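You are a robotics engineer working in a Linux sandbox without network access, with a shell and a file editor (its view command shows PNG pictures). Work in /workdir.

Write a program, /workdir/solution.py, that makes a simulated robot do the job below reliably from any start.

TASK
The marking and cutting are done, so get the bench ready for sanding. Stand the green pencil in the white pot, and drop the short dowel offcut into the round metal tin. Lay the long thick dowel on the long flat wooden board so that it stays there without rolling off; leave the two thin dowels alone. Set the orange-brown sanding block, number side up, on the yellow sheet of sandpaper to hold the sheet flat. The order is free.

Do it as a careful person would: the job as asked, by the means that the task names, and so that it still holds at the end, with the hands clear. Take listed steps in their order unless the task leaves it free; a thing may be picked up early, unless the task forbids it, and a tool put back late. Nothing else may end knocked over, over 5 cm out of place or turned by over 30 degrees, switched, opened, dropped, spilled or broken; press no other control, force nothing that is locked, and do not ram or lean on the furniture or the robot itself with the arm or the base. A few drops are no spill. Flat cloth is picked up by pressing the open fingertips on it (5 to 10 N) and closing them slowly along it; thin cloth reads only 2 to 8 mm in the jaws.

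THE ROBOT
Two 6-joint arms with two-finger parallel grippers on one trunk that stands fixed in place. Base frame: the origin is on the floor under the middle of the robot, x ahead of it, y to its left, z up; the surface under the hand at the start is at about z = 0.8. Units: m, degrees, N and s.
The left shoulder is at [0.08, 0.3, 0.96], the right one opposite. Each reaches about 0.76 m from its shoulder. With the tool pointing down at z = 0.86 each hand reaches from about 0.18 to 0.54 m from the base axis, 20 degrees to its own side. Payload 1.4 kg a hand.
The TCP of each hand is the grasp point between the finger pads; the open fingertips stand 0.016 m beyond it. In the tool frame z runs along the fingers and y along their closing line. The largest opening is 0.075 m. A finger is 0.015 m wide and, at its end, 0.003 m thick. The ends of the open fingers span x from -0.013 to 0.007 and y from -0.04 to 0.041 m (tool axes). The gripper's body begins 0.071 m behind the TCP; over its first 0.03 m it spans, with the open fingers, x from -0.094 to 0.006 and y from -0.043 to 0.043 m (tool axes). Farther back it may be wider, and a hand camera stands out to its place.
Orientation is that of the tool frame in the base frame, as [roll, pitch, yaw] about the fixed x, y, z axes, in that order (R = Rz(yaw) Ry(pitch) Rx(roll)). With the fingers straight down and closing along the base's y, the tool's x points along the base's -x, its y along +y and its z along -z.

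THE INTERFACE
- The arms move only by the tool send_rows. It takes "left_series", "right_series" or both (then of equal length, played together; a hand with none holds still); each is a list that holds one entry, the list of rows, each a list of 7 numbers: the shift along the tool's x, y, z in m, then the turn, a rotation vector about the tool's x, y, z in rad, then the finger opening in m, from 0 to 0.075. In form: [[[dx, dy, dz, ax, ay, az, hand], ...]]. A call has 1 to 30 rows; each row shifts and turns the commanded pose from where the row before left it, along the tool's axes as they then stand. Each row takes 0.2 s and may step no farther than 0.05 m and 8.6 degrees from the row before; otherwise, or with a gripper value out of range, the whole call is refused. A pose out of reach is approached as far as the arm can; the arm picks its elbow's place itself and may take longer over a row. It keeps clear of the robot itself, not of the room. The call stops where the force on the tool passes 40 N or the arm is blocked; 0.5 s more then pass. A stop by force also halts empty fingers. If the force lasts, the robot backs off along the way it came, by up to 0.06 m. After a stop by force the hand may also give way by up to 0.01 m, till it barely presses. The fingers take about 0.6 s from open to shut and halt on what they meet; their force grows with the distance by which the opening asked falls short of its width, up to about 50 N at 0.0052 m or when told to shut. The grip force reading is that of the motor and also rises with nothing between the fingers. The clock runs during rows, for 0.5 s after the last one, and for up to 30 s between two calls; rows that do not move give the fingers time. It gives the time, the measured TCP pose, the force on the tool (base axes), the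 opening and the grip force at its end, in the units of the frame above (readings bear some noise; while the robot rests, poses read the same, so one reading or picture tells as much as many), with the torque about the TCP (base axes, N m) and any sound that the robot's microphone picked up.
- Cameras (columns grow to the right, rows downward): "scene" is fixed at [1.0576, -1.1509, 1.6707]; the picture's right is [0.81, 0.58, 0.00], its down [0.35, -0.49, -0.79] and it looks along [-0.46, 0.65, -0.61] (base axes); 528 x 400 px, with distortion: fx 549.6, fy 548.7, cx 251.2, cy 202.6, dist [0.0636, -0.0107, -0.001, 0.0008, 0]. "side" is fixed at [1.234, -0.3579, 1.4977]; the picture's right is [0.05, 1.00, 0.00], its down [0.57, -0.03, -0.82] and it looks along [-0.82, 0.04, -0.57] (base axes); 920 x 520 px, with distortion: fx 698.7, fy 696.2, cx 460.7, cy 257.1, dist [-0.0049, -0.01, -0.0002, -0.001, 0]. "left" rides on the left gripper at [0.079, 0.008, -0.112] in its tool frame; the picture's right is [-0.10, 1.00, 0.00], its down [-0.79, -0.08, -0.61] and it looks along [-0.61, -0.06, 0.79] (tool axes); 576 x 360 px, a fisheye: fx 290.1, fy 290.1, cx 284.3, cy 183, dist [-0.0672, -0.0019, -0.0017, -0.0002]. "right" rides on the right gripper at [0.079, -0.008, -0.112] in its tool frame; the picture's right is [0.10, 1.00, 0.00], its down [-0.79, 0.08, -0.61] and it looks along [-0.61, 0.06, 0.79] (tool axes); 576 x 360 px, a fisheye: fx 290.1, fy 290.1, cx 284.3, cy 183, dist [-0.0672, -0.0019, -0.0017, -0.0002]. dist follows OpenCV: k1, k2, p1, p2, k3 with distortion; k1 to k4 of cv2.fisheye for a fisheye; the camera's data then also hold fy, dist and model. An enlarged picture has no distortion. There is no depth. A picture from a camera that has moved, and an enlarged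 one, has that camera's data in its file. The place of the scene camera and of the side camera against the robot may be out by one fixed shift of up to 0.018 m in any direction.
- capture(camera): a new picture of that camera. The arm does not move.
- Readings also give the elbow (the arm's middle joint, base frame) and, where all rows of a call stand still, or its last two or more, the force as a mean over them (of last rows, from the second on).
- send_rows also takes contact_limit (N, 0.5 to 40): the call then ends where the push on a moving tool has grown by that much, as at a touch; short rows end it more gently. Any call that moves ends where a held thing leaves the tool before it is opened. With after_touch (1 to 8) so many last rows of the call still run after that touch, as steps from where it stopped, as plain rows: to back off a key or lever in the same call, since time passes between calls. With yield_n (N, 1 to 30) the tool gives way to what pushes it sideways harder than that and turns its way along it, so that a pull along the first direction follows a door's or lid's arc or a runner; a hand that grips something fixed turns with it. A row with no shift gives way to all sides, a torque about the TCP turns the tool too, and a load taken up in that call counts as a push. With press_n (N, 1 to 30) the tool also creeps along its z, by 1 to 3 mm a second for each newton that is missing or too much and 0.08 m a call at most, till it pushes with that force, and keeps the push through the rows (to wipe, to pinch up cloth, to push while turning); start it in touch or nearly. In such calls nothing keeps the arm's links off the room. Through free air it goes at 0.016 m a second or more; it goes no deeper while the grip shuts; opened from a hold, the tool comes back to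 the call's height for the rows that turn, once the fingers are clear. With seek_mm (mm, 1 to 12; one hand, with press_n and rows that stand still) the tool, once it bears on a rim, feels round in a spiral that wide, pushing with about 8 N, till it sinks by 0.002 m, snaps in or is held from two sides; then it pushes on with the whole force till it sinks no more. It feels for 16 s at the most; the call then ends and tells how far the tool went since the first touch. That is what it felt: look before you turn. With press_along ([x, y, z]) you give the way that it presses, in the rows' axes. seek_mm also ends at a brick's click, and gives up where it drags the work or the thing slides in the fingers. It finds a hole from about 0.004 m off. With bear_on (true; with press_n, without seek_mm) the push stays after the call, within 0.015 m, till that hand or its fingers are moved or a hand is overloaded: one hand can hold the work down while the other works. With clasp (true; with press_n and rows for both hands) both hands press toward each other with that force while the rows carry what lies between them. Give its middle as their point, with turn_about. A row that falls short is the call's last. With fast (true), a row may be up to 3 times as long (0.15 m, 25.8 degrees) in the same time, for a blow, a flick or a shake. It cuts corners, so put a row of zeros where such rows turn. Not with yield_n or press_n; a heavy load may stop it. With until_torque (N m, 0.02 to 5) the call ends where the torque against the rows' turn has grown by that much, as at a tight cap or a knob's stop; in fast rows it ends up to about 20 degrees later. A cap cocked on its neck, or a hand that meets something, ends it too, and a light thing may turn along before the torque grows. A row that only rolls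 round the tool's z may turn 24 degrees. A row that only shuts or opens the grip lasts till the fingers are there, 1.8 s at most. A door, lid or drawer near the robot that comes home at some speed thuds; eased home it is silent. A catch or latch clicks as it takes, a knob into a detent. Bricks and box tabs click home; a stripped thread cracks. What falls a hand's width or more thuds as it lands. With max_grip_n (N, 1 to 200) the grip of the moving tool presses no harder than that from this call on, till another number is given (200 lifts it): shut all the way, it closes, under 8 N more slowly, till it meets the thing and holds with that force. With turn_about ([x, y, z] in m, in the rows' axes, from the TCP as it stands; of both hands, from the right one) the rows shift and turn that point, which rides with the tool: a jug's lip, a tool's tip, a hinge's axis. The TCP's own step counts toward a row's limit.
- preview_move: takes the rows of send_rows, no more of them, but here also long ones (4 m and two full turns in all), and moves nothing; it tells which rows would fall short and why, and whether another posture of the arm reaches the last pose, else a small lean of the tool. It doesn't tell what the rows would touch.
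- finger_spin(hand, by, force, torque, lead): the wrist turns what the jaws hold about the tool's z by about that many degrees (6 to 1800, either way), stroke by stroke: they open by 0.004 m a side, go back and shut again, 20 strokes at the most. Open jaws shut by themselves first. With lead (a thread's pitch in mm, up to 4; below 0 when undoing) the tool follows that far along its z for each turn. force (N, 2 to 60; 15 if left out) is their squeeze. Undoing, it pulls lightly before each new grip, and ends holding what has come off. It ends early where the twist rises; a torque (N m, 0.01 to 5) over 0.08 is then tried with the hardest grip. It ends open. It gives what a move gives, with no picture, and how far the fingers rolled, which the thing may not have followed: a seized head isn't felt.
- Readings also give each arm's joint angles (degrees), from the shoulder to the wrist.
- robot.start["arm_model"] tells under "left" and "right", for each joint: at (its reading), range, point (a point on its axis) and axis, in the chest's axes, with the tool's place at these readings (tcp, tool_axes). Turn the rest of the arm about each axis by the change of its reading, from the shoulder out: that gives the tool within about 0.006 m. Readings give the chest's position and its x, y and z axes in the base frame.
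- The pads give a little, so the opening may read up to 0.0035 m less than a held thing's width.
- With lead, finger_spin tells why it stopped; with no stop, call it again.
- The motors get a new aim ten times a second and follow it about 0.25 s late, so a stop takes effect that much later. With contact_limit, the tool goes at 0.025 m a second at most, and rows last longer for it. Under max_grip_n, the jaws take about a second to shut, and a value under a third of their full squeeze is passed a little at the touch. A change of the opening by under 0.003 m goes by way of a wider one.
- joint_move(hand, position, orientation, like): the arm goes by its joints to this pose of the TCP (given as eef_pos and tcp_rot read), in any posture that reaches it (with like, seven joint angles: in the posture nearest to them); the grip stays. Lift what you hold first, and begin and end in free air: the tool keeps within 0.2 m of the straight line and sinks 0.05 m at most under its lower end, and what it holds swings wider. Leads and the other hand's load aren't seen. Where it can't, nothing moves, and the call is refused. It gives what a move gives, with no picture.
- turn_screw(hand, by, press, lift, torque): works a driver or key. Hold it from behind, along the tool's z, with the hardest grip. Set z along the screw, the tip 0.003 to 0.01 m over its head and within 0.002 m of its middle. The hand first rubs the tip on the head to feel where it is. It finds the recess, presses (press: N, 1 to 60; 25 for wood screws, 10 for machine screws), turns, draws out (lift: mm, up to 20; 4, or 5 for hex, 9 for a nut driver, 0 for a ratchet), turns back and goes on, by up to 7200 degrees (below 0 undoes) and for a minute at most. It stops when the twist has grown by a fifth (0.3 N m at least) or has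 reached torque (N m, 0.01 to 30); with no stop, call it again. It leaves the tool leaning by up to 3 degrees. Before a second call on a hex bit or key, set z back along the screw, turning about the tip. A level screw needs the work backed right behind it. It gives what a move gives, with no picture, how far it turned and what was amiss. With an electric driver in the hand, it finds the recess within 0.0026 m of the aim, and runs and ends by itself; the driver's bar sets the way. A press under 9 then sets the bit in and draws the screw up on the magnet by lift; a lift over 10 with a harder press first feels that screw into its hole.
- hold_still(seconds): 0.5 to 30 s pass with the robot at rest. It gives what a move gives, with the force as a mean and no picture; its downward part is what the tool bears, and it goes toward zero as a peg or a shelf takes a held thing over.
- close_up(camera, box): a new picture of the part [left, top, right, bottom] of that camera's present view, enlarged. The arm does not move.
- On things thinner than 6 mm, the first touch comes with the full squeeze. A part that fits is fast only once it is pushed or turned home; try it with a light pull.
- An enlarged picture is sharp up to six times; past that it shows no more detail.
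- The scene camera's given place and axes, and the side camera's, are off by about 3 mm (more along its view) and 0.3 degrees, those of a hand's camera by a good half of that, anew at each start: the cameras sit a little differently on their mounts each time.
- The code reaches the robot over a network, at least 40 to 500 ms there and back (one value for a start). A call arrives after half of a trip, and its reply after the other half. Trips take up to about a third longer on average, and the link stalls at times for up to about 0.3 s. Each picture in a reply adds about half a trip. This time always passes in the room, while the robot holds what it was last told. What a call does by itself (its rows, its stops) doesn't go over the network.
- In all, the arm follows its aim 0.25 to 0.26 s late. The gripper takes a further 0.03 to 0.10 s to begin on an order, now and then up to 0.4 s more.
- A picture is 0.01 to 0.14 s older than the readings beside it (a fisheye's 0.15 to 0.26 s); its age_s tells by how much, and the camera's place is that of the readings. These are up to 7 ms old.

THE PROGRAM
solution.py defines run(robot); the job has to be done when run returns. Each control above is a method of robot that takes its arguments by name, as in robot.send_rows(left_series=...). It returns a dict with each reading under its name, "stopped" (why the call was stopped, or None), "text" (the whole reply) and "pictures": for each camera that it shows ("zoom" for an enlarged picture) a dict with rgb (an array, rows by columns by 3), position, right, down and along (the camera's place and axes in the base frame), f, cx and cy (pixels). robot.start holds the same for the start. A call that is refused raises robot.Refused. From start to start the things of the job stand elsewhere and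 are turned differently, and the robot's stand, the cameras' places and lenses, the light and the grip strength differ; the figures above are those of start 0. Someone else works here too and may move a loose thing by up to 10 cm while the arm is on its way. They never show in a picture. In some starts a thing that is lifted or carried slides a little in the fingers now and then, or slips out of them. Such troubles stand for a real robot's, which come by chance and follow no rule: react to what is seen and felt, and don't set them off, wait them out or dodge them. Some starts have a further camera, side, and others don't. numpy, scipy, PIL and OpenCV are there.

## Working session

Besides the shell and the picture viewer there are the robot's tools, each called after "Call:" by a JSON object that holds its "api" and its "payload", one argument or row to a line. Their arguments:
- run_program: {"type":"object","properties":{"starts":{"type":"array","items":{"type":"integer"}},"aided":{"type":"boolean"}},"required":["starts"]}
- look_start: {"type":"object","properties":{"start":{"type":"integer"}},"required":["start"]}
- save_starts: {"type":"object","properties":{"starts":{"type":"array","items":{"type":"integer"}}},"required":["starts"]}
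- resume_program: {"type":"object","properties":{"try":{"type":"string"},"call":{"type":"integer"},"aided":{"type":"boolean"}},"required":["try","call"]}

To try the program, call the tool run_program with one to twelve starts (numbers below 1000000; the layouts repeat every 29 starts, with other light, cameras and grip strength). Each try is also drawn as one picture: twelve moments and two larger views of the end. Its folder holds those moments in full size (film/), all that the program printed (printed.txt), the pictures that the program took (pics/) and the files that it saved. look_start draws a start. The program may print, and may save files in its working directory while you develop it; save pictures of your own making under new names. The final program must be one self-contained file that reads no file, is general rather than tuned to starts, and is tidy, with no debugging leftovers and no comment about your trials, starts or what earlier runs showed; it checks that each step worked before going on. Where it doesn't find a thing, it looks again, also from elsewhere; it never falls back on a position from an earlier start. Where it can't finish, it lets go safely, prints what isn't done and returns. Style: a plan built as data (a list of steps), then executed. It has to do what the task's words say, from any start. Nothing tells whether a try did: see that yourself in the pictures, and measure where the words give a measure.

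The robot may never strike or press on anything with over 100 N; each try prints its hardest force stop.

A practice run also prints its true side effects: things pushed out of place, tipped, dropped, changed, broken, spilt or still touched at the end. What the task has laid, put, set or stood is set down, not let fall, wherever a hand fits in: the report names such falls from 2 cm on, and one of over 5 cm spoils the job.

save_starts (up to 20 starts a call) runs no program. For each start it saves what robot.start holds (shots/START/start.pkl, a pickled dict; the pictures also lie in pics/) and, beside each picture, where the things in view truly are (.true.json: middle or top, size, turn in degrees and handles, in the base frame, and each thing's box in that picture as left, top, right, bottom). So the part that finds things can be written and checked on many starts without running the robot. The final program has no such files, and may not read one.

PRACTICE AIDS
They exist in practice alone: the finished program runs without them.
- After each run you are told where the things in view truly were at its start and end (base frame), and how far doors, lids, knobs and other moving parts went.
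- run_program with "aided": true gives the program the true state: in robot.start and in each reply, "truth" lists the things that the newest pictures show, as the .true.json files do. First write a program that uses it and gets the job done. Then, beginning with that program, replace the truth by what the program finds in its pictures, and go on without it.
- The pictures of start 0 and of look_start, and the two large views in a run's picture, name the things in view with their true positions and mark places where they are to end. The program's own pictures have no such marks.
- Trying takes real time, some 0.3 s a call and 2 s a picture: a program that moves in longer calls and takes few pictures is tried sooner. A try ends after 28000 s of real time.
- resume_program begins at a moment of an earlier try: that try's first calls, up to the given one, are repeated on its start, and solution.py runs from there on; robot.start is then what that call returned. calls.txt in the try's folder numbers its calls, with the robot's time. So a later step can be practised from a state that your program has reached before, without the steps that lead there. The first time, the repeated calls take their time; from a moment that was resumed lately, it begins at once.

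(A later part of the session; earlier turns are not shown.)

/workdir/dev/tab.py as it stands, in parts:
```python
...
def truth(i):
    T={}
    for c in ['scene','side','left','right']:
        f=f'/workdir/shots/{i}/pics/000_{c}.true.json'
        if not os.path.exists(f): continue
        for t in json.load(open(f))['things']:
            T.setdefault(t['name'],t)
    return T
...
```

View /workdir/viz/a.png

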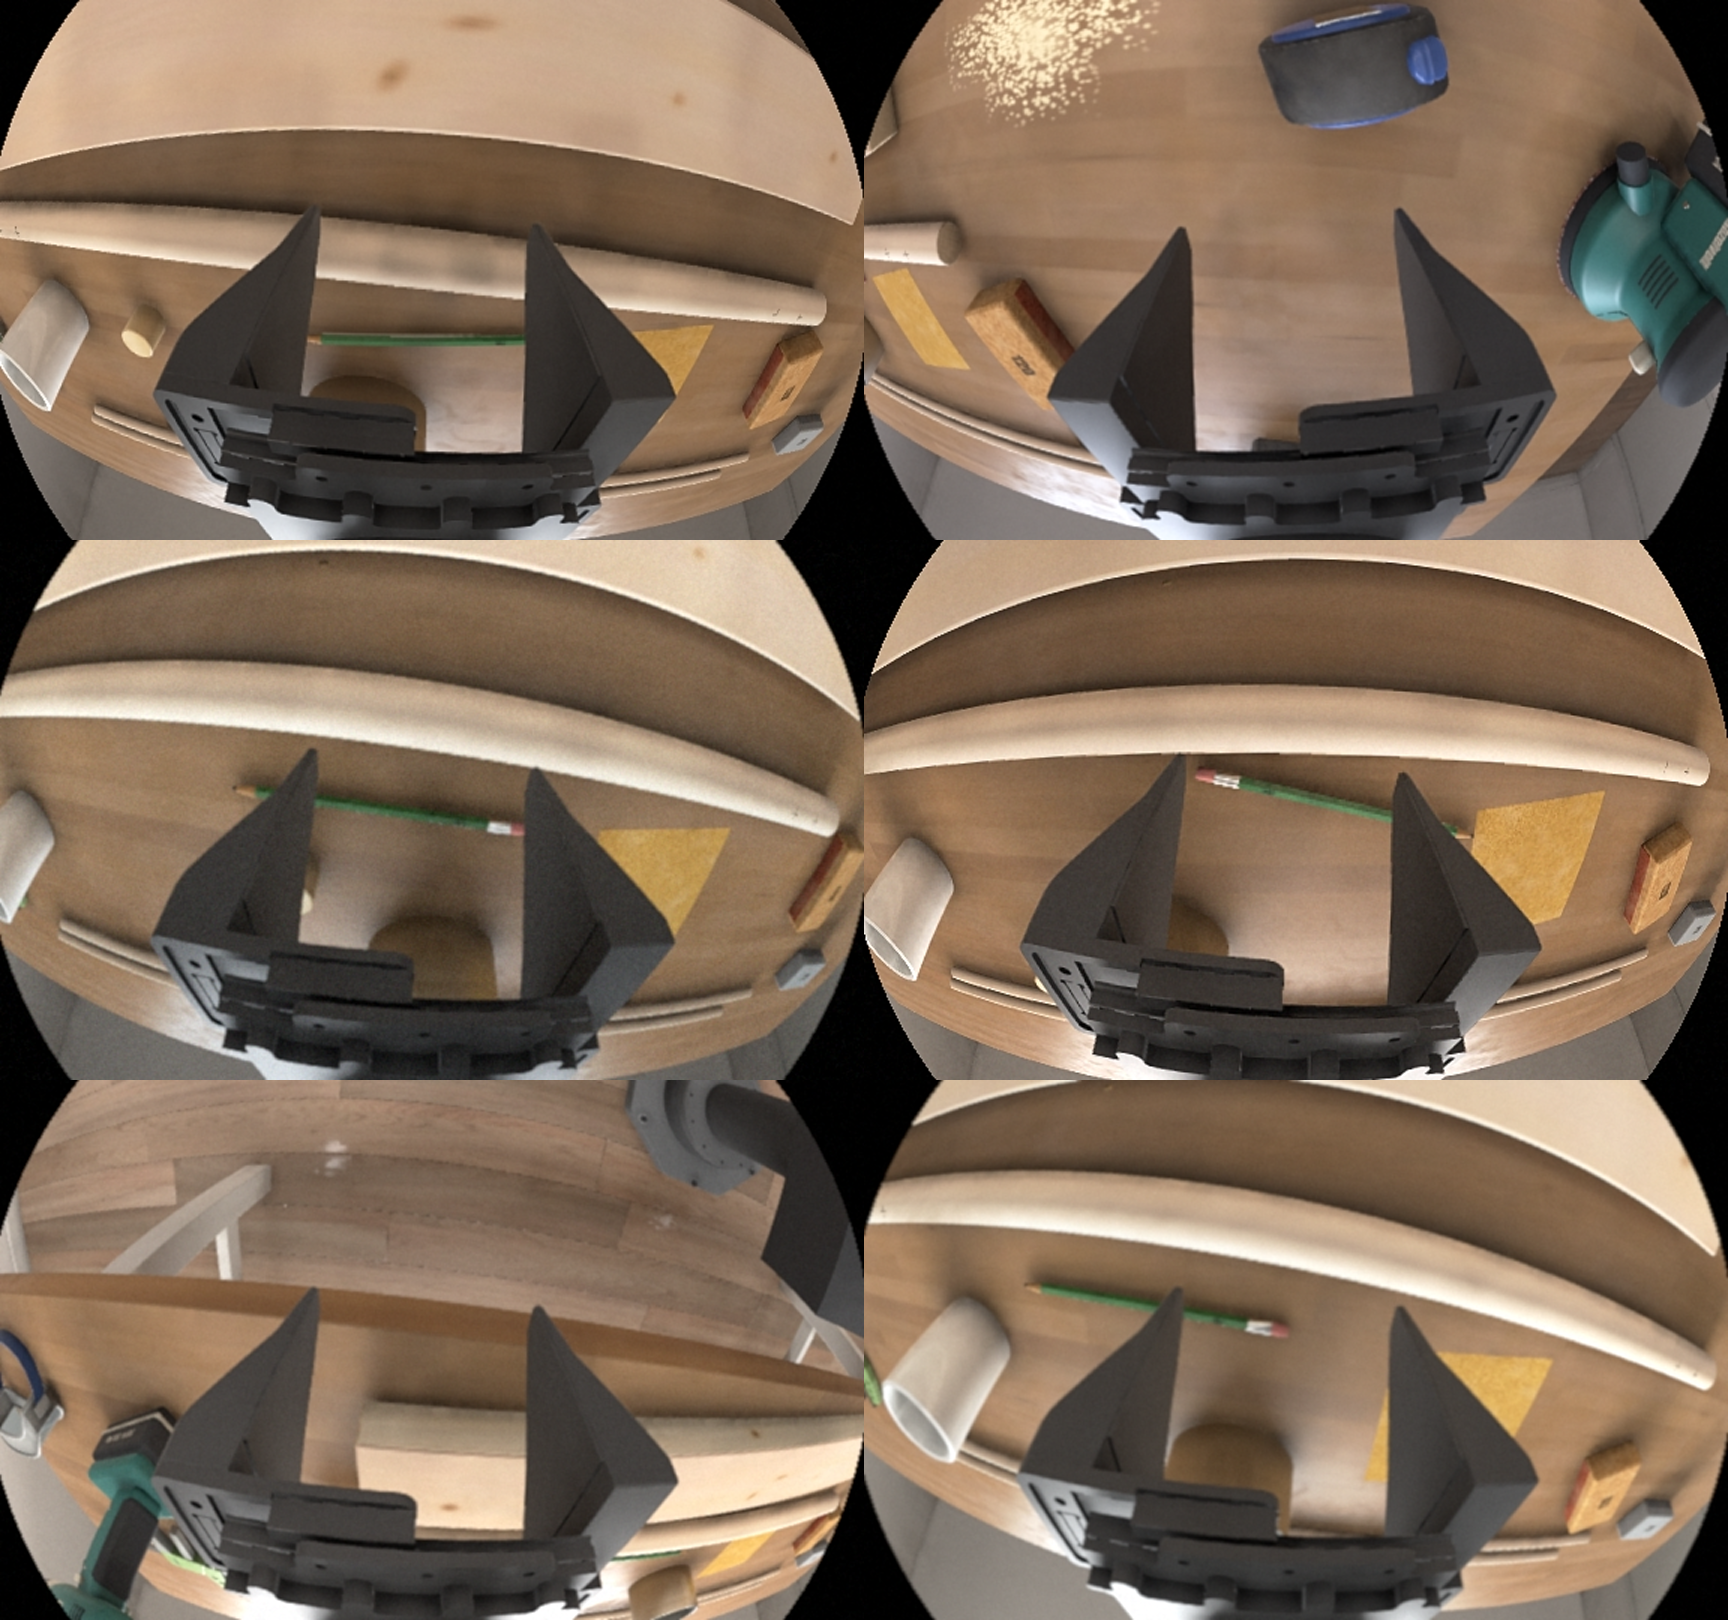

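View /workdir/viz/b.png

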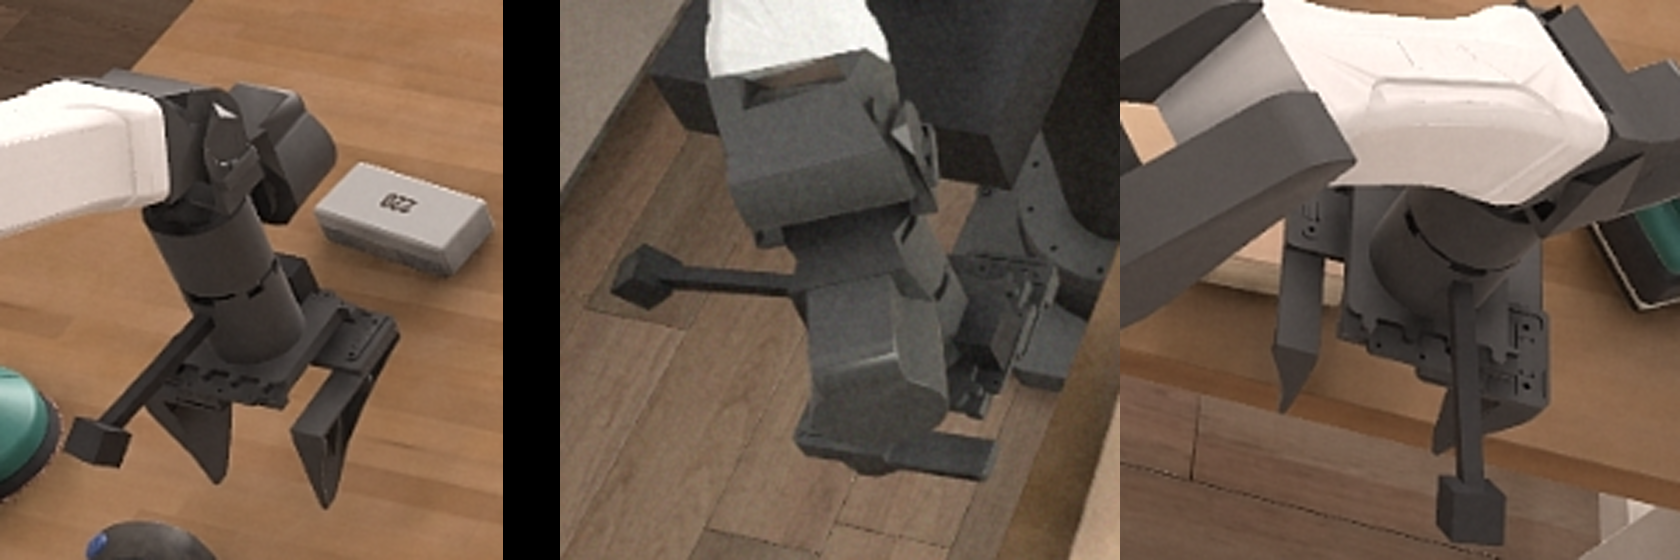

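```bash
cd /workdir; cat > dev/kin0.py <<'E'
import pickle,numpy as np
from scipy.spatial.transform import Rotation as Ro
def load(i): return pickle.load(open(f'/workdir/shots/{i}/start.pkl','rb'))
def fk(m,q):
    R=np.eye(3);t=np.zeros(3);P=[];A=[]
    for k in range(7):
        a=np.array(m['axis'][k]);p=np.array(m['point'][k])
        P.append(R@p+t);A.append(R@a)
        if np.linalg.norm(a)<.5: continue
        Q=Ro.from_rotvec(a/np.linalg.norm(a)*np.radians(q[k]-m['at'][k])).as_matrix()
        t=t+R@(p-Q@p);R=R@Q
    return R@np.array(m['tcp'])+t,R@np.array(m['tool_axes']).T,np.array(P),np.array(A)
np.set_printoptions(precision=4,suppress=True,linewidth=200)
for i in (0,1,2,5):
  for h in ('left','right'):
    m=load(i)['arm_model'][h]
    p,R,P,A=fk(m,[0,0,0,90,0,90,0])
    print(i,h,m['at']);print(p,R.ravel());print(P.ravel());print(A.ravel())
E
python3 dev/kin0.py
```

```text
0 left [-0.23, 26.65, 0.0, 93.27, 59.88, 89.45, -0.37]
[0.5653 0.3    0.28  ] [ 0.      0.      1.     -0.0001  1.     -0.     -1.     -0.0001 -0.    ]
[ 0.06    0.3    -0.0409  0.08    0.3     0.      0.08    0.3     0.      0.08    0.2999  0.264   0.325   0.3     0.324   0.399   0.3     0.3635  0.4343  0.3     0.3241]
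[ 0.  0. -1.  0.  1.  0.  0.  0.  0.  0.  1. -0.  0.  1. -0. -0.  0.  1. -1.  0.  0.]
0 right [-0.22, 26.82, 0.0, 93.34, 59.95, 89.6, -0.3]
[ 0.5653 -0.3     0.28  ] [-0.0001  0.0001  1.      0.      1.     -0.     -1.      0.     -0.0001]
[ 0.06   -0.3    -0.0409  0.08   -0.3     0.      0.08   -0.3     0.      0.08   -0.3     0.264   0.325  -0.3     0.324   0.399  -0.3     0.3635  0.4343 -0.3     0.324 ]
[ 0.      0.      1.      0.0001  1.      0.      0.      0.      0.      0.0001  1.      0.      0.0001  1.      0.     -0.0001  0.     -1.      1.     -0.     -0.0001]
1 left [0.25, 26.75, 0.0, 93.29, 59.96, 89.58, -0.32]
[0.5653 0.2999 0.2799] [-0.  0.  1.  0.  1. -0. -1.  0.  0.]
[ 0.06    0.3    -0.0409  0.08    0.3     0.      0.08    0.3     0.      0.08    0.3     0.264   0.325   0.3     0.3239  0.399   0.3     0.3634  0.4343  0.3     0.3239]
[ 0.  0. -1.  0.  1.  0.  0.  0.  0.  0.  1.  0.  0.  1.  0. -0.  0.  1. -1.  0. -0.]
1 right [-60.22, 25.03, 0.0, 96.67, 58.23, 90.65, -60.01]
[ 0.5653 -0.3     0.28  ] [-0.0001 -0.      1.     -0.      1.      0.0001 -1.     -0.     -0.0001]
[ 0.06   -0.3    -0.0409  0.08   -0.2999  0.      0.08   -0.2999  0.      0.08   -0.3     0.264   0.325  -0.3     0.324   0.399  -0.3     0.3636  0.4343 -0.3     0.324 ]
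[ 0.      0.      1.      0.      1.0001  0.      0.      0.      0.      0.      1.0001  0.      0.      1.0001 -0.     -0.      0.     -1.0001  1.      0.0001 -0.0001]
2 left [0.24, 26.67, 0.0, 93.17, 59.79, 89.59, -0.3]
[0.5653 0.3    0.2799] [-0.0001 -0.      1.     -0.      1.     -0.     -1.     -0.0001 -0.0001]
[ 0.06    0.3    -0.0409  0.08    0.3     0.      0.08    0.3     0.      0.08    0.3     0.264   0.3251  0.2999  0.324   0.399   0.3     0.3634  0.4343  0.3     0.324 ]
[ 0.      0.     -1.      0.0001  1.      0.      0.      0.      0.      0.0001  1.     -0.      0.0001  1.      0.      0.0001 -0.      1.     -1.      0.      0.0001]
2 right [-58.33, 25.48, 0.0, 96.03, 58.55, 90.51, -58.26]
[ 0.5653 -0.2999  0.2801] [ 0.0001 -0.0002  1.      0.0001  1.      0.0002 -1.      0.0001  0.0001]
[ 0.06   -0.3    -0.0409  0.08   -0.3     0.      0.08   -0.3     0.      0.08   -0.2999  0.264   0.3249 -0.3     0.3241  0.399  -0.3     0.3636  0.4342 -0.2999  0.3241]
[ 0.      0.      1.     -0.0001  1.      0.      0.      0.      0.     -0.0001  1.      0.     -0.0001  1.      0.      0.      0.     -1.      1.      0.0002  0.0001]
5 left [0.1, 26.62, 0.0, 93.22, 59.53, 89.67, -0.21]
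[0.5653 0.3    0.28  ] [-0.      0.      1.     -0.0001  1.     -0.0001 -1.     -0.     -0.0001]
[ 0.06    0.3    -0.0409  0.08    0.2999  0.      0.08    0.2999  0.      0.08    0.2999  0.264   0.325   0.3     0.3241  0.399   0.2999  0.3635  0.4343  0.3     0.3241]
[ 0.      0.     -1.      0.0001  1.      0.      0.      0.      0.      0.0001  1.      0.      0.0001  1.      0.      0.0001 -0.      1.     -1.      0.0001  0.0001]
5 right [-62.03, 24.64, 0.0, 97.26, 58.11, 90.42, -61.77]
[ 0.5654 -0.3     0.28  ] [ 0.0001  0.      1.      0.      1.      0.     -1.     -0.     -0.    ]
[ 0.06   -0.3    -0.0409  0.08   -0.3     0.      0.08   -0.3     0.      0.08   -0.3     0.264   0.3251 -0.3     0.324   0.3991 -0.3     0.3635  0.4344 -0.3     0.324 ]
[ 0.      0.      1.     -0.0001  1.      0.      0.      0.      0.     -0.0001  1.      0.     -0.0001  1.      0.      0.0001  0.     -1.      1.      0.     -0.    ]
```

```bash
cd /workdir; cat > dev/kin.py <<'E'
import numpy as np
from scipy.spatial.transform import Rotation as Ro
LO=np.array([-173,-88,2,-88,-88,-118.]);HI=np.array([148,118,175,88,88,118.])
def ik(hand,p,R):
    """p (...,3), R (...,3,3) -> q(...,6) deg (mirrored conv), margin"""
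    y0=0.3 if hand=='left' else -0.3
    W=p-R@np.array([0.044,0,0.1663])
    d=W-np.array([0.06,y0,0.96])
    q1=np.arctan2(d[...,1],d[...,0]); c,s=np.cos(q1),np.sin(q1)
    rad=np.stack([c,s,0*c],-1); lat=np.stack([-s,c,0*c],-1)
    z=R[...,2]; x=R[...,0]
    zr=(z*rad).sum(-1); zl=(z*lat).sum(-1)
    q5=np.arcsin(np.clip(zl,-1,1))
    ph=np.arctan2(-z[...,2],zr)   # pitch down
    dn=-np.sin(ph)[...,None]*rad-np.cos(ph)[...,None]*np.array([0,0,1.])
    q6=np.arctan2((np.cross(dn,x)*z).sum(-1),(dn*x).sum(-1))
    r=np.hypot(d[...,0],d[...,1])-0.02-0.074*np.cos(ph); h=d[...,2]+0.074*np.sin(ph)
    D=np.hypot(r,h); a,b=0.264,np.hypot(.245,.06)
    ce=np.clip((D*D-a*a-b*b)/(2*a*b),-1,1); e=np.arccos(ce)
    q2=np.arctan2(r,h)-np.arctan2(b*np.sin(e),a+b*np.cos(e))
    q3=e+np.arctan2(.06,.245)
    q4=ph-(q2+q3-np.pi/2)
    q=np.degrees(np.stack([q1,q2,q3,q4,q5,q6],-1))
    return q,(a+b)-D
def frame(yaw,tilt,roll=0):
    """yaw: direction fingers lean toward (camera behind); tilt from down"""
    yaw,tilt,roll=np.broadcast_arrays(np.radians(yaw),np.radians(tilt),np.radians(roll))
    B=np.array([[-1,0,0],[0,1,0],[0,0,-1.]])
    M=Ro.from_euler('ZXY',np.stack([yaw,roll,-tilt],-1).reshape(-1,3)).as_matrix().reshape(yaw.shape+(3,3))
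    return M@B
if __name__=='__main__':
    np.set_printoptions(precision=3,suppress=True,linewidth=200)
    print(ik('right',np.array([0.3967,-0.3004,0.8842]),Ro.from_euler('xyz',[179.6,-0.1,-179.9],degrees=True).as_matrix()))
    print(ik('right',np.array([0.1991, -0.6235, 0.8816]),Ro.from_euler('xyz',[-179.6, -0.5, 179.8],degrees=True).as_matrix()))
    rs=np.arange(0.2,0.85,0.005)
    for z in (0.816,):
      print('z',z); print('     ',np.arange(0,181,15))
      for tilt in range(-90,61,10):
        o=[]
        for yaw in range(0,181,15):
            p=np.stack([0.06+rs,-0.3+0*rs,z+0*rs],-1)
            q,m=ik('right',p,frame(yaw+0*rs,tilt))
            ok=(m>0.004)&(q>LO+2).all(-1)&(q<HI-2).all(-1)
            o.append(rs[ok].max() if ok.any() else 0)
        print(f'{tilt:4d}',np.array(o))
E
python3 dev/kin.py
```

```text
(array([-0.223, 26.825, 93.324, 59.953,  0.399, -0.323]), np.float64(0.11944491832017051))
(array([-60.219,  24.983,  96.741,  58.179,  -0.633, -60.021]), np.float64(0.1294607747862176))
z 0.816
      [  0  15  30  45  60  75  90 105 120 135 150 165 180]
 -90 [0.    0.    0.    0.    0.    0.    0.    0.225 0.28  0.215 0.    0.    0.   ]
 -80 [0.    0.    0.    0.    0.    0.    0.265 0.505 0.4   0.26  0.205 0.    0.   ]
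 -70 [0.    0.    0.    0.    0.205 0.265 0.37  0.53  0.48  0.29  0.    0.    0.   ]
 -60 [0.   0.   0.   0.22 0.26 0.33 0.44 0.54 0.57 0.31 0.   0.   0.  ]
 -50 [0.22  0.225 0.24  0.27  0.32  0.39  0.475 0.545 0.615 0.32  0.    0.    0.   ]
 -40 [0.27  0.275 0.295 0.325 0.37  0.43  0.495 0.55  0.605 0.315 0.    0.    0.   ]
 -30 [0.325 0.33  0.345 0.375 0.41  0.455 0.505 0.545 0.59  0.295 0.    0.    0.   ]
 -20 [0.38  0.385 0.4   0.42  0.445 0.48  0.51  0.545 0.575 0.255 0.    0.    0.   ]
 -10 [0.435 0.435 0.445 0.46  0.475 0.495 0.515 0.54  0.56  0.    0.    0.    0.   ]
   0 [0.475 0.48  0.48  0.49  0.495 0.505 0.52  0.53  0.54  0.    0.    0.    0.   ]
  10 [0.52 0.52 0.52 0.52 0.52 0.52 0.52 0.52 0.   0.   0.   0.   0.  ]
  20 [0.56  0.56  0.555 0.55  0.54  0.53  0.52  0.505 0.    0.    0.    0.    0.   ]
  30 [0.605 0.6   0.595 0.58  0.56  0.54  0.515 0.485 0.    0.    0.    0.    0.   ]
  40 [0.645 0.64  0.63  0.61  0.58  0.545 0.51  0.    0.    0.    0.    0.    0.   ]
  50 [0.685 0.68  0.665 0.635 0.6   0.55  0.495 0.    0.    0.    0.    0.    0.   ]
  60 [0.715 0.71  0.69  0.66  0.615 0.55  0.    0.    0.    0.    0.    0.    0.   ]
```

```bash
cd /workdir; cat > dev/reach.py <<'E'
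import sys; sys.path.insert(0,'dev')
from kin import *
from tab import truth
np.set_printoptions(precision=3,suppress=True,linewidth=200)
def ok(h,p,R):
    q,m=ik(h,p,R); return (m>0.004)&(q>LO+2).all(-1)&(q<HI-2).all(-1)
def tilts(h,p,yaws):
    T=np.arange(-60,61,2); best=None
    for y in yaws:
        o=ok(h,np.array(p)+0*T[:,None],frame(y+0*T,T))
        if o.any():
            t=T[o][np.argmin(abs(T[o]))]
            if best is None or abs(t)<abs(best): best=t
    return best
for i in range(29):
    T=truth(i); o=f'{i:2d} '
    def rr(c,y0): return np.hypot(c[0]-.06,c[1]-y0),np.degrees(np.arctan2(c[1]-y0,c[0]-.06))
    c=T['dowel end']['centre']; r,a=rr(c,-.3); o+=f"off r{r:.3f} t{tilts('right',c,[a])} | "
    c=T['scrap tin']['centre']; r,a=rr(c,-.3); o+=f"tin r{r:.3f} | "
    c=T['pen pot']['centre']; r,a=rr(c,-.3); o+=f"pot r{r:.3f} | "
    t=T['pencil'];c=t['centre']; r,a=rr(c,-.3); o+=f"pen r{r:.3f} rel{(t['yaw']-a+90)%180-90:4.0f} t{tilts('right',[c[0],c[1],.815],[t['yaw'],t['yaw']+180])} | "
    t=T['coarse sanding block'];c=t['centre']
    for h,y0 in(('right',-.3),('left',.3)):
        r,a=rr(c,y0); u=np.array([np.cos(np.radians(t['yaw'])),np.sin(np.radians(t['yaw'])),0])
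        ts=[tilts(h,np.array(c)+s*u+[0,0,.008],[t['yaw'],t['yaw']+180]) for s in(0,.035,-.035)]
        o+=f"{h[0]} r{r:.3f} rel{(t['yaw']-a+90)%180-90:4.0f} t{[int(x) if x is not None else None for x in ts]} | "
    print(o)
E
python3 dev/reach.py
```

```text
 0 off r0.531 t14 | tin r0.564 | pot r0.604 | pen r0.465 rel -84 t0 | r r0.632 rel -21 t[40, 48, 30] | l r0.534 rel  41 t[16, 24, 8] | 
 1 off r0.622 t34 | tin r0.562 | pot r0.624 | pen r0.464 rel -83 t0 | r r0.655 rel -36 t[52, 60, 44] | l r0.518 rel  24 t[10, 18, 2] | 
 2 off r0.570 t22 | tin r0.593 | pot r0.608 | pen r0.470 rel  88 t0 | r r0.722 rel  75 t[None, None, None] | l r0.611 rel -52 t[46, 54, 40] | 
 3 off r0.590 t26 | tin r0.509 | pot r0.570 | pen r0.420 rel -57 t0 | r r0.541 rel   6 t[16, 24, 8] | l r0.577 rel  71 t[None, None, None] | 
 4 off r0.470 t0 | tin r0.544 | pot r0.599 | pen r0.406 rel -88 t0 | r r0.617 rel -44 t[42, 50, 36] | l r0.437 rel  23 t[0, 0, 0] | 
 5 off r0.656 t42 | tin r0.594 | pot r0.638 | pen r0.497 rel -86 t0 | r r0.608 rel  71 t[None, None, None] | l r0.540 rel -46 t[18, 26, 10] | 
 6 off r0.622 t34 | tin r0.599 | pot r0.673 | pen r0.522 rel -78 t0 | r r0.704 rel  63 t[None, None, None] | l r0.698 rel -66 t[None, None, None] | 
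 7 off r0.528 t12 | tin r0.550 | pot r0.637 | pen r0.438 rel  89 t0 | r r0.534 rel -24 t[14, 22, 6] | l r0.525 rel  45 t[12, 20, 4] | 
 8 off r0.610 t32 | tin r0.558 | pot r0.666 | pen r0.452 rel -68 t0 | r r0.676 rel  63 t[None, None, None] | l r0.549 rel -60 t[-4, 0, -16] | 
 9 off r0.612 t32 | tin r0.533 | pot r0.568 | pen r0.399 rel  71 t0 | r r0.606 rel -13 t[32, 40, 24] | l r0.521 rel  51 t[12, 20, 2] | 
10 off r0.614 t32 | tin r0.571 | pot r0.625 | pen r0.488 rel -86 t0 | r r0.583 rel -48 t[34, 40, 26] | l r0.590 rel  13 t[28, 36, 20] | 
11 off r0.501 t6 | tin r0.589 | pot r0.673 | pen r0.573 rel  25 t24 | r r0.616 rel  19 t[34, 44, 26] | l r0.582 rel  79 t[None, None, None] | 
12 off r0.571 t22 | tin r0.542 | pot r0.516 | pen r0.409 rel -79 t0 | r r0.622 rel  -5 t[36, 26, 44] | l r0.564 rel  55 t[30, -6, 36] | 
13 off r0.563 t20 | tin r0.572 | pot r0.584 | pen r0.574 rel   8 t24 | r r0.641 rel  -7 t[40, 48, 32] | l r0.546 rel  53 t[22, 28, 14] | 
14 off r0.483 t2 | tin r0.508 | pot r0.524 | pen r0.414 rel -82 t0 | r r0.565 rel -69 t[-30, -26, -34] | l r0.520 rel  -2 t[12, 2, 20] | 
15 off r0.520 t10 | tin r0.487 | pot r0.584 | pen r0.418 rel -79 t0 | r r0.568 rel -48 t[28, 36, 20] | l r0.521 rel  19 t[12, 20, 4] | 
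16 off r0.637 t38 | tin r0.575 | pot r0.657 | pen r0.467 rel  88 t0 | r r0.578 rel -48 t[32, 38, 24] | l r0.478 rel  20 t[0, 8, 0] | 
17 off r0.594 t28 | tin r0.468 | pot r0.523 | pen r0.489 rel  18 t2 | r r0.673 rel   6 t[48, 58, 38] | l r0.519 rel  64 t[0, 0, 0] | 
18 off r0.682 t50 | tin r0.580 | pot r0.631 | pen r0.470 rel -72 t0 | r r0.681 rel  40 t[None, 54, None] | l r0.612 rel -85 t[None, None, None] | 
19 off r0.586 t26 | tin r0.534 | pot r0.669 | pen r0.513 rel  44 t8 | r r0.649 rel  28 t[46, 54, 38] | l r0.644 rel  83 t[None, None, None] | 
20 off r0.520 t10 | tin r0.580 | pot r0.658 | pen r0.447 rel  85 t0 | r r0.567 rel -87 t[None, None, None] | l r0.461 rel -16 t[0, 0, 6] | 
21 off r0.575 t24 | tin r0.480 | pot r0.575 | pen r0.424 rel -75 t0 | r r0.601 rel   9 t[30, 22, 38] | l r0.607 rel  68 t[None, None, None] | 
22 off r0.533 t14 | tin r0.509 | pot r0.587 | pen r0.422 rel  84 t0 | r r0.700 rel -14 t[56, None, 48] | l r0.525 rel  42 t[12, 20, 4] | 
23 off r0.622 t34 | tin r0.509 | pot r0.610 | pen r0.388 rel -82 t0 | r r0.595 rel -64 t[-44, -50, -42] | l r0.440 rel   5 t[0, 0, 0] | 
24 off r0.555 t18 | tin r0.504 | pot r0.609 | pen r0.401 rel -75 t0 | r r0.557 rel -59 t[-8, 0, 34] | l r0.485 rel  11 t[2, 0, 12] | 
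25 off r0.662 t44 | tin r0.501 | pot r0.585 | pen r0.556 rel -37 t22 | r r0.622 rel  84 t[None, None, None] | l r0.587 rel -36 t[30, 38, 22] | 
26 off r0.524 t12 | tin r0.516 | pot r0.578 | pen r0.398 rel -74 t0 | r r0.642 rel  -9 t[40, 32, 48] | l r0.549 rel  51 t[22, 14, 30] | 
27 off r0.652 t42 | tin r0.522 | pot r0.625 | pen r0.586 rel  48 t34 | r r0.644 rel  47 t[56, None, 48] | l r0.609 rel -75 t[None, None, None] | 
28 off r0.590 t26 | tin r0.563 | pot r0.656 | pen r0.459 rel -79 t0 | r r0.575 rel  54 t[34, 40, -14] | l r0.536 rel -60 t[0, 0, -12] | 
```

```bash
cd /workdir; cat > solution.py <<'E'
import numpy as np, pickle, time
from scipy.spatial.transform import Rotation as Ro
LOG=[]
def frame(yaw,tilt,roll=0):
    return Ro.from_euler('ZXY',[yaw,roll,-tilt],degrees=True).as_matrix()@np.diag([-1.,1,-1])
def pose(r,h): return np.array(r[h+'_eef_pos']),Ro.from_euler('xyz',r[h+'_tcp_rot'],degrees=True).as_matrix()
def rows(p0,R0,p1,R1,w,step=0.03,turn=7):
    rv=Ro.from_matrix(R0.T@R1).as_rotvec()
    n=max(1,int(np.ceil(max(np.linalg.norm(p1-p0)/step,np.degrees(np.linalg.norm(rv))/turn))))
    out=[];R=R0
    for i in range(n):
        out.append([*map(float,R.T@(p1-p0)/n),*map(float,rv/n),w]); R=R@Ro.from_rotvec(rv/n).as_matrix()
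    return out
def run(robot):
    def log(tag,r):
        d={k:v for k,v in r.items() if k!='pictures'}
        d['pictures']={c:{k:p[k] for k in p} for c,p in r.get('pictures',{}).items()}
        d['tag']=tag; LOG.append(d); return r
    print([a for a in dir(robot) if not a.startswith('_')])
    r=log('start',robot.start)
    p,R=pose(r,'right')
    t=time.time()
    r=robot.send_rows(right_series=[[[0,0,0,0,0,0,0.075]]])
    print(time.time()-t,type(r),type(r['pictures']),list(r['pictures']),list(r));print(r['text'])
    for i in range(2):
        r=robot.send_rows(right_series=[[[0,0,0,0,0,0,0.075]]*3]); print(r['t'],r['right_eef_pos'],r['right_tcp_rot'])
    pv=robot.preview_move(right_series=[[[-0.3,0,0,0,0,0,0.075]]]); print(pv)
    P=[((0.40,-0.30,1.0),0,0),((0.52,-0.33,0.98),0,20),((0.52,-0.33,0.92),0,20),((0.58,-0.45,0.95),-15,35),((0.56,-0.20,0.90),10,40),((0.45,-0.33,0.95),90,0),((0.45,-0.33,0.89),90,0),
       ((0.45,-0.33,0.95),0,0),((0.45,-0.33,0.95),-90,0),((0.50,-0.33,0.89),-90,-20),((0.45,-0.33,1.0),0,20),((0.56,-0.55,1.06),-30,85),((0.45,-0.33,1.0),0,20),((0.5,-0.05,0.92),30,20),((0.35,-0.33,0.95),0,0)]
    for q,y,tl in P:
        q=np.array(q);Q=frame(y,tl)
        t=time.time()
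        r=robot.send_rows(right_series=[rows(p,R,q,Q,0.075)+[[0,0,0,0,0,0,0.075]]*2]); p,R=q,Q
        pm,Rm=pose(r,'right')
        print(round(time.time()-t,1),r['t'],r['stopped'],q,np.round((pm-q)*1000,1),np.round(Ro.from_matrix(Rm@Q.T).as_rotvec(degrees=True),1),r['right_force'],list(r['pictures']))
        log('move',r); LOG[-1]['cmd']=(q,Q)
        if 'right' not in r['pictures']: log('cap',robot.capture(camera='right'))
    r=log('cap',robot.capture(camera='scene')); print(r['text'])
    r=log('zoom',robot.close_up(camera='scene',box=[200,100,320,220])); print(r['text'],{k:(v.shape if k=='rgb' else v) for k,v in r['pictures']['zoom'].items()})
    r=log('zoom',robot.close_up(camera='side',box=[300,50,600,350])); print(r['text'],{k:(v.shape if k=='rgb' else v) for k,v in r['pictures']['zoom'].items()})
    r=log('zoom',robot.close_up(camera='right',box=[188,100,388,250])); print(r['text'],{k:(v.shape if k=='rgb' else v) for k,v in r['pictures']['zoom'].items()})
    r=log('zoom',robot.close_up(camera='scene',box=[0,0,528,400])); print(r['text'],{k:(v.shape if k=='rgb' else v) for k,v in r['pictures']['zoom'].items()})
    r=log('zoom',robot.close_up(camera='scene',box=[100,100,450,350])); print(r['text'],{k:(v.shape if k=='rgb' else v) for k,v in r['pictures']['zoom'].items()})
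    pickle.dump(LOG,open('log.pkl','wb'))
E
```

```text
(no output)
```

Call:
{"api": "run_program", "payload": {
  "starts": [0],
  "aided": true
}}

```text
start 0: the program ran to its end; ended at 59 s after 40 calls; force stops 0; side effects: none; picture: runs/003_start0/film.png
truly, at the start (base frame, m): pencil middle [0.525, -0.286, 0.804], turned -82.0 degrees; pen pot middle [0.561, -0.638, 0.85], turned -158.0 degrees; dowel end middle [0.548, -0.509, 0.815], turned -111.0 degrees; scrap tin middle [0.623, -0.327, 0.835], turned -22.0 degrees; thick four-spot dowel middle [0.45, -0.33, 0.816], turned 90.0 degrees; backer board top top [0.331, -0.332, 0.838], turned 93.0 degrees; coarse sanding block middle [0.553, 0.095, 0.816], turned 18.0 degrees; sandpaper sheet middle [0.57, -0.11, 0.8], its own corners [[0.649, -0.154, 0.8], [0.629, -0.041, 0.8], [0.491, -0.065, 0.8], [0.511, -0.179, 0.8]], 100% lying open; tape measure middle [0.34, 0.32, 0.833], turned 110.0 degrees; backer board middle [0.331, -0.332, 0.819], turned 93.0 degrees; sander switch middle [0.451, 0.507, 0.887], slid to 0.0 (shut 0.0, open 0.016); palm sander middle [0.415, 0.524, 0.867], turned 164.0 degrees; battery pack middle [0.339, 0.568, 0.885], turned 162.0 degrees; fine sanding block middle [0.7, 0.33, 0.816], turned 82.0 degrees; thin dowel middle [0.747, -0.24, 0.808], turned 90.0 degrees; thin dowel middle [0.786, -0.27, 0.808], turned 90.0 degrees
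truly, at the end (base frame, m): pencil middle [0.525, -0.286, 0.804], turned -82.0 degrees; pen pot middle [0.561, -0.638, 0.85], turned -158.0 degrees; dowel end middle [0.548, -0.509, 0.815], turned -111.0 degrees; scrap tin middle [0.623, -0.327, 0.835], turned -22.0 degrees; thick four-spot dowel middle [0.45, -0.33, 0.816], turned 90.0 degrees; backer board top top [0.331, -0.332, 0.838], turned 93.0 degrees; coarse sanding block middle [0.553, 0.095, 0.816], turned 18.0 degrees; sandpaper sheet middle [0.57, -0.11, 0.8], its own corners [[0.649, -0.154, 0.8], [0.629, -0.041, 0.8], [0.491, -0.065, 0.8], [0.511, -0.179, 0.8]], 100% lying open; tape measure middle [0.34, 0.32, 0.833], turned 110.0 degrees; backer board middle [0.331, -0.332, 0.819], turned 93.0 degrees; sander switch middle [0.451, 0.507, 0.887], slid to 0.0 (shut 0.0, open 0.016); palm sander middle [0.415, 0.524, 0.867], turned 164.0 degrees; battery pack middle [0.339, 0.568, 0.885], turned 162.0 degrees; fine sanding block middle [0.7, 0.33, 0.816], turned 82.0 degrees; thin dowel middle [0.747, -0.24, 0.808], turned 90.0 degrees
truly, parts that move: sander switch slides from 0 (shut) to 16 (open) mm: 0 at the start, 0 to 0 on the way, 0 at the end; drill direction switch slides from -6 (shut) to 6 (open) mm: 6 at the start, 6 to 6 on the way, 6 at the end; drill speed switch slides from 0 (shut) to 14 (open) mm: 0 at the start, 0 to 0 on the way, 0 at the end
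  0.4  0.4] [-6.1, 1.8, -1.5] []
2.5 17.6 None [ 0.56 -0.2   0.9 ] [1.  1.3 1. ] [0.1 0.1 0.1] [5.1, 0.9, 2.2] []
3.4 22.0 None [ 0.45 -0.33  0.95] [-0.1  1.8 -4.2] [ 0.4  0.3 -0.1] [2.7, 0.9, 0.7] []
1.5 24.2 None [ 0.45 -0.33  0.89] [2.1 1.4 3.8] [ 0.4 -0.6 -0.1] [0.0, 0.2, 0.7] []
3.6 28.6 None [ 0.45 -0.33  0.95] [1.  1.6 0. ] [ 0.  -0.5  0.3] [1.0, 0.6, 1.3] []
3.3 33.0 None [ 0.45 -0.33  0.95] [-0.2  1.  -3.2] [0.1 0.4 0.3] [4.1, 0.2, 0.6] []
1.4 35.4 None [ 0.5  -0.33  0.89] [-2.4  1.8  2.2] [-0.4  0.3 -0.1] [-4.6, 2.1, -0.5] []
2.9 39.9 None [ 0.45 -0.33  1.  ] [ 0.6 -0.4 -2.5] [ 0.3  0.6 -0.3] [2.9, -0.3, 1.6] []
3.2 43.9 None [ 0.56 -0.55  1.06] [0.5 3.3 6.1] [-0.4 -0.4  0.5] [-2.9, 2.7, 0.6] []
3.0 47.9 None [ 0.45 -0.33  1.  ] [-2.2 -1.7  0.8] [-0.1 -0.5 -0. ] [-4.7, -0.4, -3.1] []
3.0 51.7 None [ 0.5  -0.05  0.92] [-0.8  1.   3. ] [ 0.4 -0.6 -0.3] [-6.6, -3.7, -2.0] []
3.4 55.6 None [ 0.35 -0.33  0.95] [ 2.5  0.8 -1.7] [-0.   0.  -0.2] [3.6, 0.9, -0.2] []
taken
3.33 times; it has an f, cx and cy of its own {'position': array([ 1.0576, -1.1509,  1.6707]), 'right': array([0.8141, 0.5807, 0.    ]), 'down': array([ 0.3527, -0.4944, -0.7945]), 'along': array([-0.4613,  0.6468, -0.6073]), 'f': 1829.1, 'cx': 234.8, 'cy': 341.1, 'age_s': 0.08, 'rgb': (399, 528, 3)}
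1.72 times; it has an f, cx and cy of its own {'position': array([ 1.234 , -0.3579,  1.4977]), 'right': array([0.0538, 0.9986, 0.    ]), 'down': array([ 0.5653, -0.0304, -0.8244]), 'along': array([-0.8232,  0.0443, -0.5661]), 'f': 1200.1, 'cx': 478.0, 'cy': 357.2, 'age_s': 0.101, 'rgb': (518, 920, 3)}
2.64 times; it has an f, cx and cy of its own {'position': array([ 0.2737, -0.3376,  1.0596]), 'right': array([-0.0942,  0.9955,  0.0011]), 'down': array([0.7866, 0.0738, 0.6131]), 'along': array([ 0.6102,  0.0586, -0.79  ]), 'f': 765.9, 'cx': 275.9, 'cy': 312.3, 'age_s': 0.206, 'rgb': (576, 576, 3)}
1.00 times; it has an f, cx and cy of its own {'position': array([ 1.0576, -1.1509,  1.6707]), 'right': array([0.8141, 0.5807, 0.    ]), 'down': array([ 0.3527, -0.4944, -0.7945]), 'along': array([-0.4613,  0.6468, -0.6073]), 'f': 552.1, 'cx': 251.8, 'cy': 201.8, 'age_s': 0.052, 'rgb': (399, 528, 3)}
1.52 times; it has an f, cx and cy of its own {'position': array([ 1.0576, -1.1509,  1.6707]), 'right': array([0.8141, 0.5807, 0.    ]), 'down': array([ 0.3527, -0.4944, -0.7945]), 'along': array([-0.4613,  0.6468, -0.6073]), 'f': 834.7, 'cx': 228.6, 'cy': 165.7, 'age_s': 0.085, 'rgb': (399, 528, 3)}
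```

```bash
cd /workdir; ls runs/003_start0 runs/003_start0/pics | head -60; cut -c1-900 runs/003_start0/printed.txt | head -50; head -20 runs/003_start0/calls.txt | cut -c1-200
```

```text
runs/003_start0:
calls.txt
film
film.png
log.pkl
pics
printed.txt
solution.py

runs/003_start0/pics:
000_left.json
000_left.png
000_right.json
000_right.png
000_scene.json
000_scene.png
000_side.json
000_side.png
007_right.json
007_right.png
009_right.json
009_right.png
011_right.json
011_right.png
014_right.json
014_right.png
017_right.json
017_right.png
019_right.json
019_right.png
022_right.json
022_right.png
024_right.json
024_right.png
027_right.json
027_right.png
029_right.json
029_right.png
032_right.json
032_right.png
034_right.json
034_right.png
037_right.json
037_right.png
039_right.json
039_right.png
042_right.json
042_right.png
043_scene.json
043_scene.png
044_zoom.json
044_zoom.png
045_zoom.json
045_zoom.png
046_zoom.json
046_zoom.png
047_zoom.json
047_zoom.png
048_zoom.json
048_zoom.png
['Refused', 'start']
0.8757731914520264 <class 'dict'> <class 'dict'> [] ['stopped', 'text', 't', 'left_eef_pos', 'left_tcp_rot', 'left_force', 'left_mean force', 'left_ft_torque', 'left_width', 'left_grasp_force', 'left_joint angles', 'left_elbow', 'right_eef_pos', 'right_tcp_rot', 'right_force', 'right_mean force', 'right_ft_torque', 'right_width', 'right_grasp_force', 'right_joint angles', 'right_elbow', "right joints allow a turn about the tool's z of", 'chest position', 'chest axes', 'truth', 'pictures']
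t: 0.9
left_eef_pos: [0.3974, 0.3001, 0.8851]
left_tcp_rot: [-179.4, 0.2, 179.9]
left_force: [-0.4, 0.3, -0.4]
left_mean force: [0.2, 0.12, 0.04]
left_ft_torque: [-0.01, 0.02, -0.02]
left_width: 0.0749
left_grasp_force: 0.0
left_joint angles: [-0.3, 26.6, 0.0, 93.3, 59.9, 89.4, -0.4]
left_elbow: [0.1981, 0.3009, 1.1961]
right_eef_pos: [0.3967, -0.3006, 0.8842]
right_tcp_rot: [179.6, -0.1, -180.0]
right_force: [-0.6, -0.5, 0.2]
right_mean force: [-0.08, -0.12, 0.12]
right_ft_torque: [0.0, 0.02, -0.01]
right_width: 0.0749
right_grasp_force: 0.0
right_joint angles: [-0.3, 26.8, 0.0, 93.3, 59.9, 89.6, -0.3]
right_elbow: [0.1991, -0.3011, 1.196]
right joints allow a turn about the tool's z of: [120.0, -120.0]
chest position: [-0.0001, -0.0, 0.9598]
chest axes: [[1.0, 0.0, 0.0], [0.0, 1.0, 0.0], [0.0, 0.0, 1.0]]
2.4 [0.3967, -0.3006, 0.8842] [179.6, -0.1, -180.0]
3.9 [0.3967, -0.3006, 0.8842] [179.6, -0.1, -180.0]
{'stopped': None, 'text': 'right hand would fall short: row 1 (row 1: joint 4 at its end (1 is at the shoulder); short by 0.174 m and 0.0 degrees; no clear posture reaches the last pose from here)', 'right hand would fall short': 'row 1 (row 1: joint 4 at its end (1 is at the shoulder); short by 0.174 m and 0.0 degrees; no clear posture reaches the last pose from here)', 'truth': [{'name': 'pencil', 'centre': [0.525, -0.286, 0.804], 'size': [0.172, 0.008, 0.008], 'yaw': -82.0, 'tilt': 0, 'foot_top_z': [0.8, 0.808]}, {'name': 'pen pot', 'centre': [0.561, -0.638, 0.85], 'size': [0.08, 0.078, 0.1], 'yaw': -158.0, 'tilt': 0, 'foot_top_z': [0.8, 0.9]}, {'name': 'dowel end', 'centre': [0.548, -0.509, 0.815], 'size': [0.031, 0.031, 0.03], 'yaw': -111.0, 'tilt': 0, 'foot_top_z': [0.8, 0.83]}, {'name': 'scrap tin', 'centre': [0.623, -0.327, 0.835], 'size': [0.1, 0.1, 0.07], 'yaw':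 -22.0, 'tilt': 
1.5 6.3 None [ 0.4 -0.3  1. ] [-0.9 -0.1  1.4] [ 0.4 -0.1  0. ] [-5.0, 0.8, -3.3] []
1.5 9.1 None [ 0.52 -0.33  0.98] [-3.2  0.7  2. ] [-0.1  0.1 -0.4] [-5.6, 0.4, -1.6] []
1.3 11.3 None [ 0.52 -0.33  0.92] [1.6 0.5 4.4] [-0.2 -0.4 -0.3] [2.6, 0.6, 2.8] []
2.1 14.0 None [ 0.58 -0.45  0.95] [-2.2  0.4  2.4] [-0.2  0.4  0.4] [-6.1, 1.8, -1.5] []
2.5 17.6 None [ 0.56 -0.2   0.9 ] [1.  1.3 1. ] [0.1 0.1 0.1] [5.1, 0.9, 2.2] []
3.4 22.0 None [ 0.45 -0.33  0.95] [-0.1  1.8 -4.2] [ 0.4  0.3 -0.1] [2.7, 0.9, 0.7] []
1.5 24.2 None [ 0.45 -0.33  0.89] [2.1 1.4 3.8] [ 0.4 -0.6 -0.1] [0.0, 0.2, 0.7] []
3.6 28.6 None [ 0.45 -0.33  0.95] [1.  1.6 0. ] [ 0.  -0.5  0.3] [1.0, 0.6, 1.3] []
3.3 33.0 None [ 0.45 -0.33  0.95] [-0.2  1.  -3.2] [0.1 0.4 0.3] [4.1, 0.2, 0.6] []
1.4 35.4 None [ 0.5  -0.33  0.89] [-2.4  1.8  2.2] [-0.4  0.3 -0.1] [-4.6, 2.1, -0.5] []
2.9 39.9 None [ 0.45 -0.33  1.  ] [ 0.6 -0.4 -2.5] [ 0.3  0.6 -0.3] [2.9, -0.3, 1.6] []
3.2 43.9 None [ 0.56 -0.55  1.06] [0.5 3.3 6.1] [-0.4 -0.4  0.5] [-2.9, 2.7, 0.6] []
3.0 47.9 None [ 0.45 -0.33  1.  ] [-2.2 -1.7  0.8] [-0.1 -0.5 -0. ] [-4.7, -0.4, -3.1] []
3.0 51.7 None [ 0.5  -0.05  0.92] [-0.8  1.   3. ] [ 0.4 -0.6 -0.3] [-6.6, -3.7, -2.0] []
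3.4 55.6 None [ 0.35 -0.33  0.95] [ 2.5  0.8 -1.7] [-0.   0.  -0.2] [3.6, 0.9, -0.2] []
taken
3.33 times; it has an f, cx and cy of its own {'position': array([ 1.0576, -1.1509,  1.6707]), 'right': array([0.8141, 0.5807, 0.    ]), 'down': array([ 0.3527, -0.4944, -0.7945]), 'along': array([-0.4613,  0.6468, -0.6073]), 'f': 1829.1, 'cx': 234.8, 'cy': 341.1, 'age_s': 0.08, 'rgb': (399, 528, 3)}
1.72 times; it has an f, cx and cy of its own {'position': array([ 1.234 , -0.3579,  1.4977]), 'right': array([0.0538, 0.9986, 0.    ]), 'down': array([ 0.5653, -0.0304, -0.8244]), 'along': array([-0.8232,  0.0443, -0.5661]), 'f': 1200.1, 'cx': 478.0, 'cy': 357.2, 'age_s': 0.101, 'rgb': (518, 920, 3)}
2.64 times; it has an f, cx and cy of its own {'position': array([ 0.2737, -0.3376,  1.0596]), 'right': array([-0.0942,  0.9955,  0.0011]), 'down': array([0.7866, 0.0738, 0.6131]), 'along': array([ 0.6102,  0.0586, -0.79  ]), 'f': 765.9, 'cx': 275.9, 'cy': 312.3, 'age_s': 0.206, 'rgb': (576, 576, 3)}
1.00 times; it has an f, cx and cy of its own {'position': array([ 1.0576, -1.1509,  1.6707]), 'right': array([0.8141, 0.5807, 0.    ]), 'down': array([ 0.3527, -0.4944, -0.7945]), 'along': array([-0.4613,  0.6468, -0.6073]), 'f': 552.1, 'cx': 251.8, 'cy': 201.8, 'age_s': 0.052, 'rgb': (399, 528, 3)}
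1.52 times; it has an f, cx and cy of its own {'position': array([ 1.0576, -1.1509,  1.6707]), 'right': array([0.8141, 0.5807, 0.    ]), 'down': array([ 0.3527, -0.4944, -0.7945]), 'along': array([-0.4613,  0.6468, -0.6073]), 'f': 834.7, 'cx': 228.6, 'cy': 165.7, 'age_s': 0.085, 'rgb': (399, 528, 3)}
1 0.9 s send_rows
2 2.4 s send_rows
3 3.9 s send_rows
4 4.2 s preview_move
5 6.3 s send_rows
6 6.7 s capture
7 9.1 s send_rows
8 9.4 s capture
9 11.3 s send_rows
10 11.6 s capture
11 14.0 s send_rows
12 14.4 s capture
13 17.6 s send_rows
14 18.0 s capture
15 22.0 s send_rows
16 22.4 s capture
17 24.2 s send_rows
18 24.6 s capture
19 28.6 s send_rows
20 29.0 s capture
```

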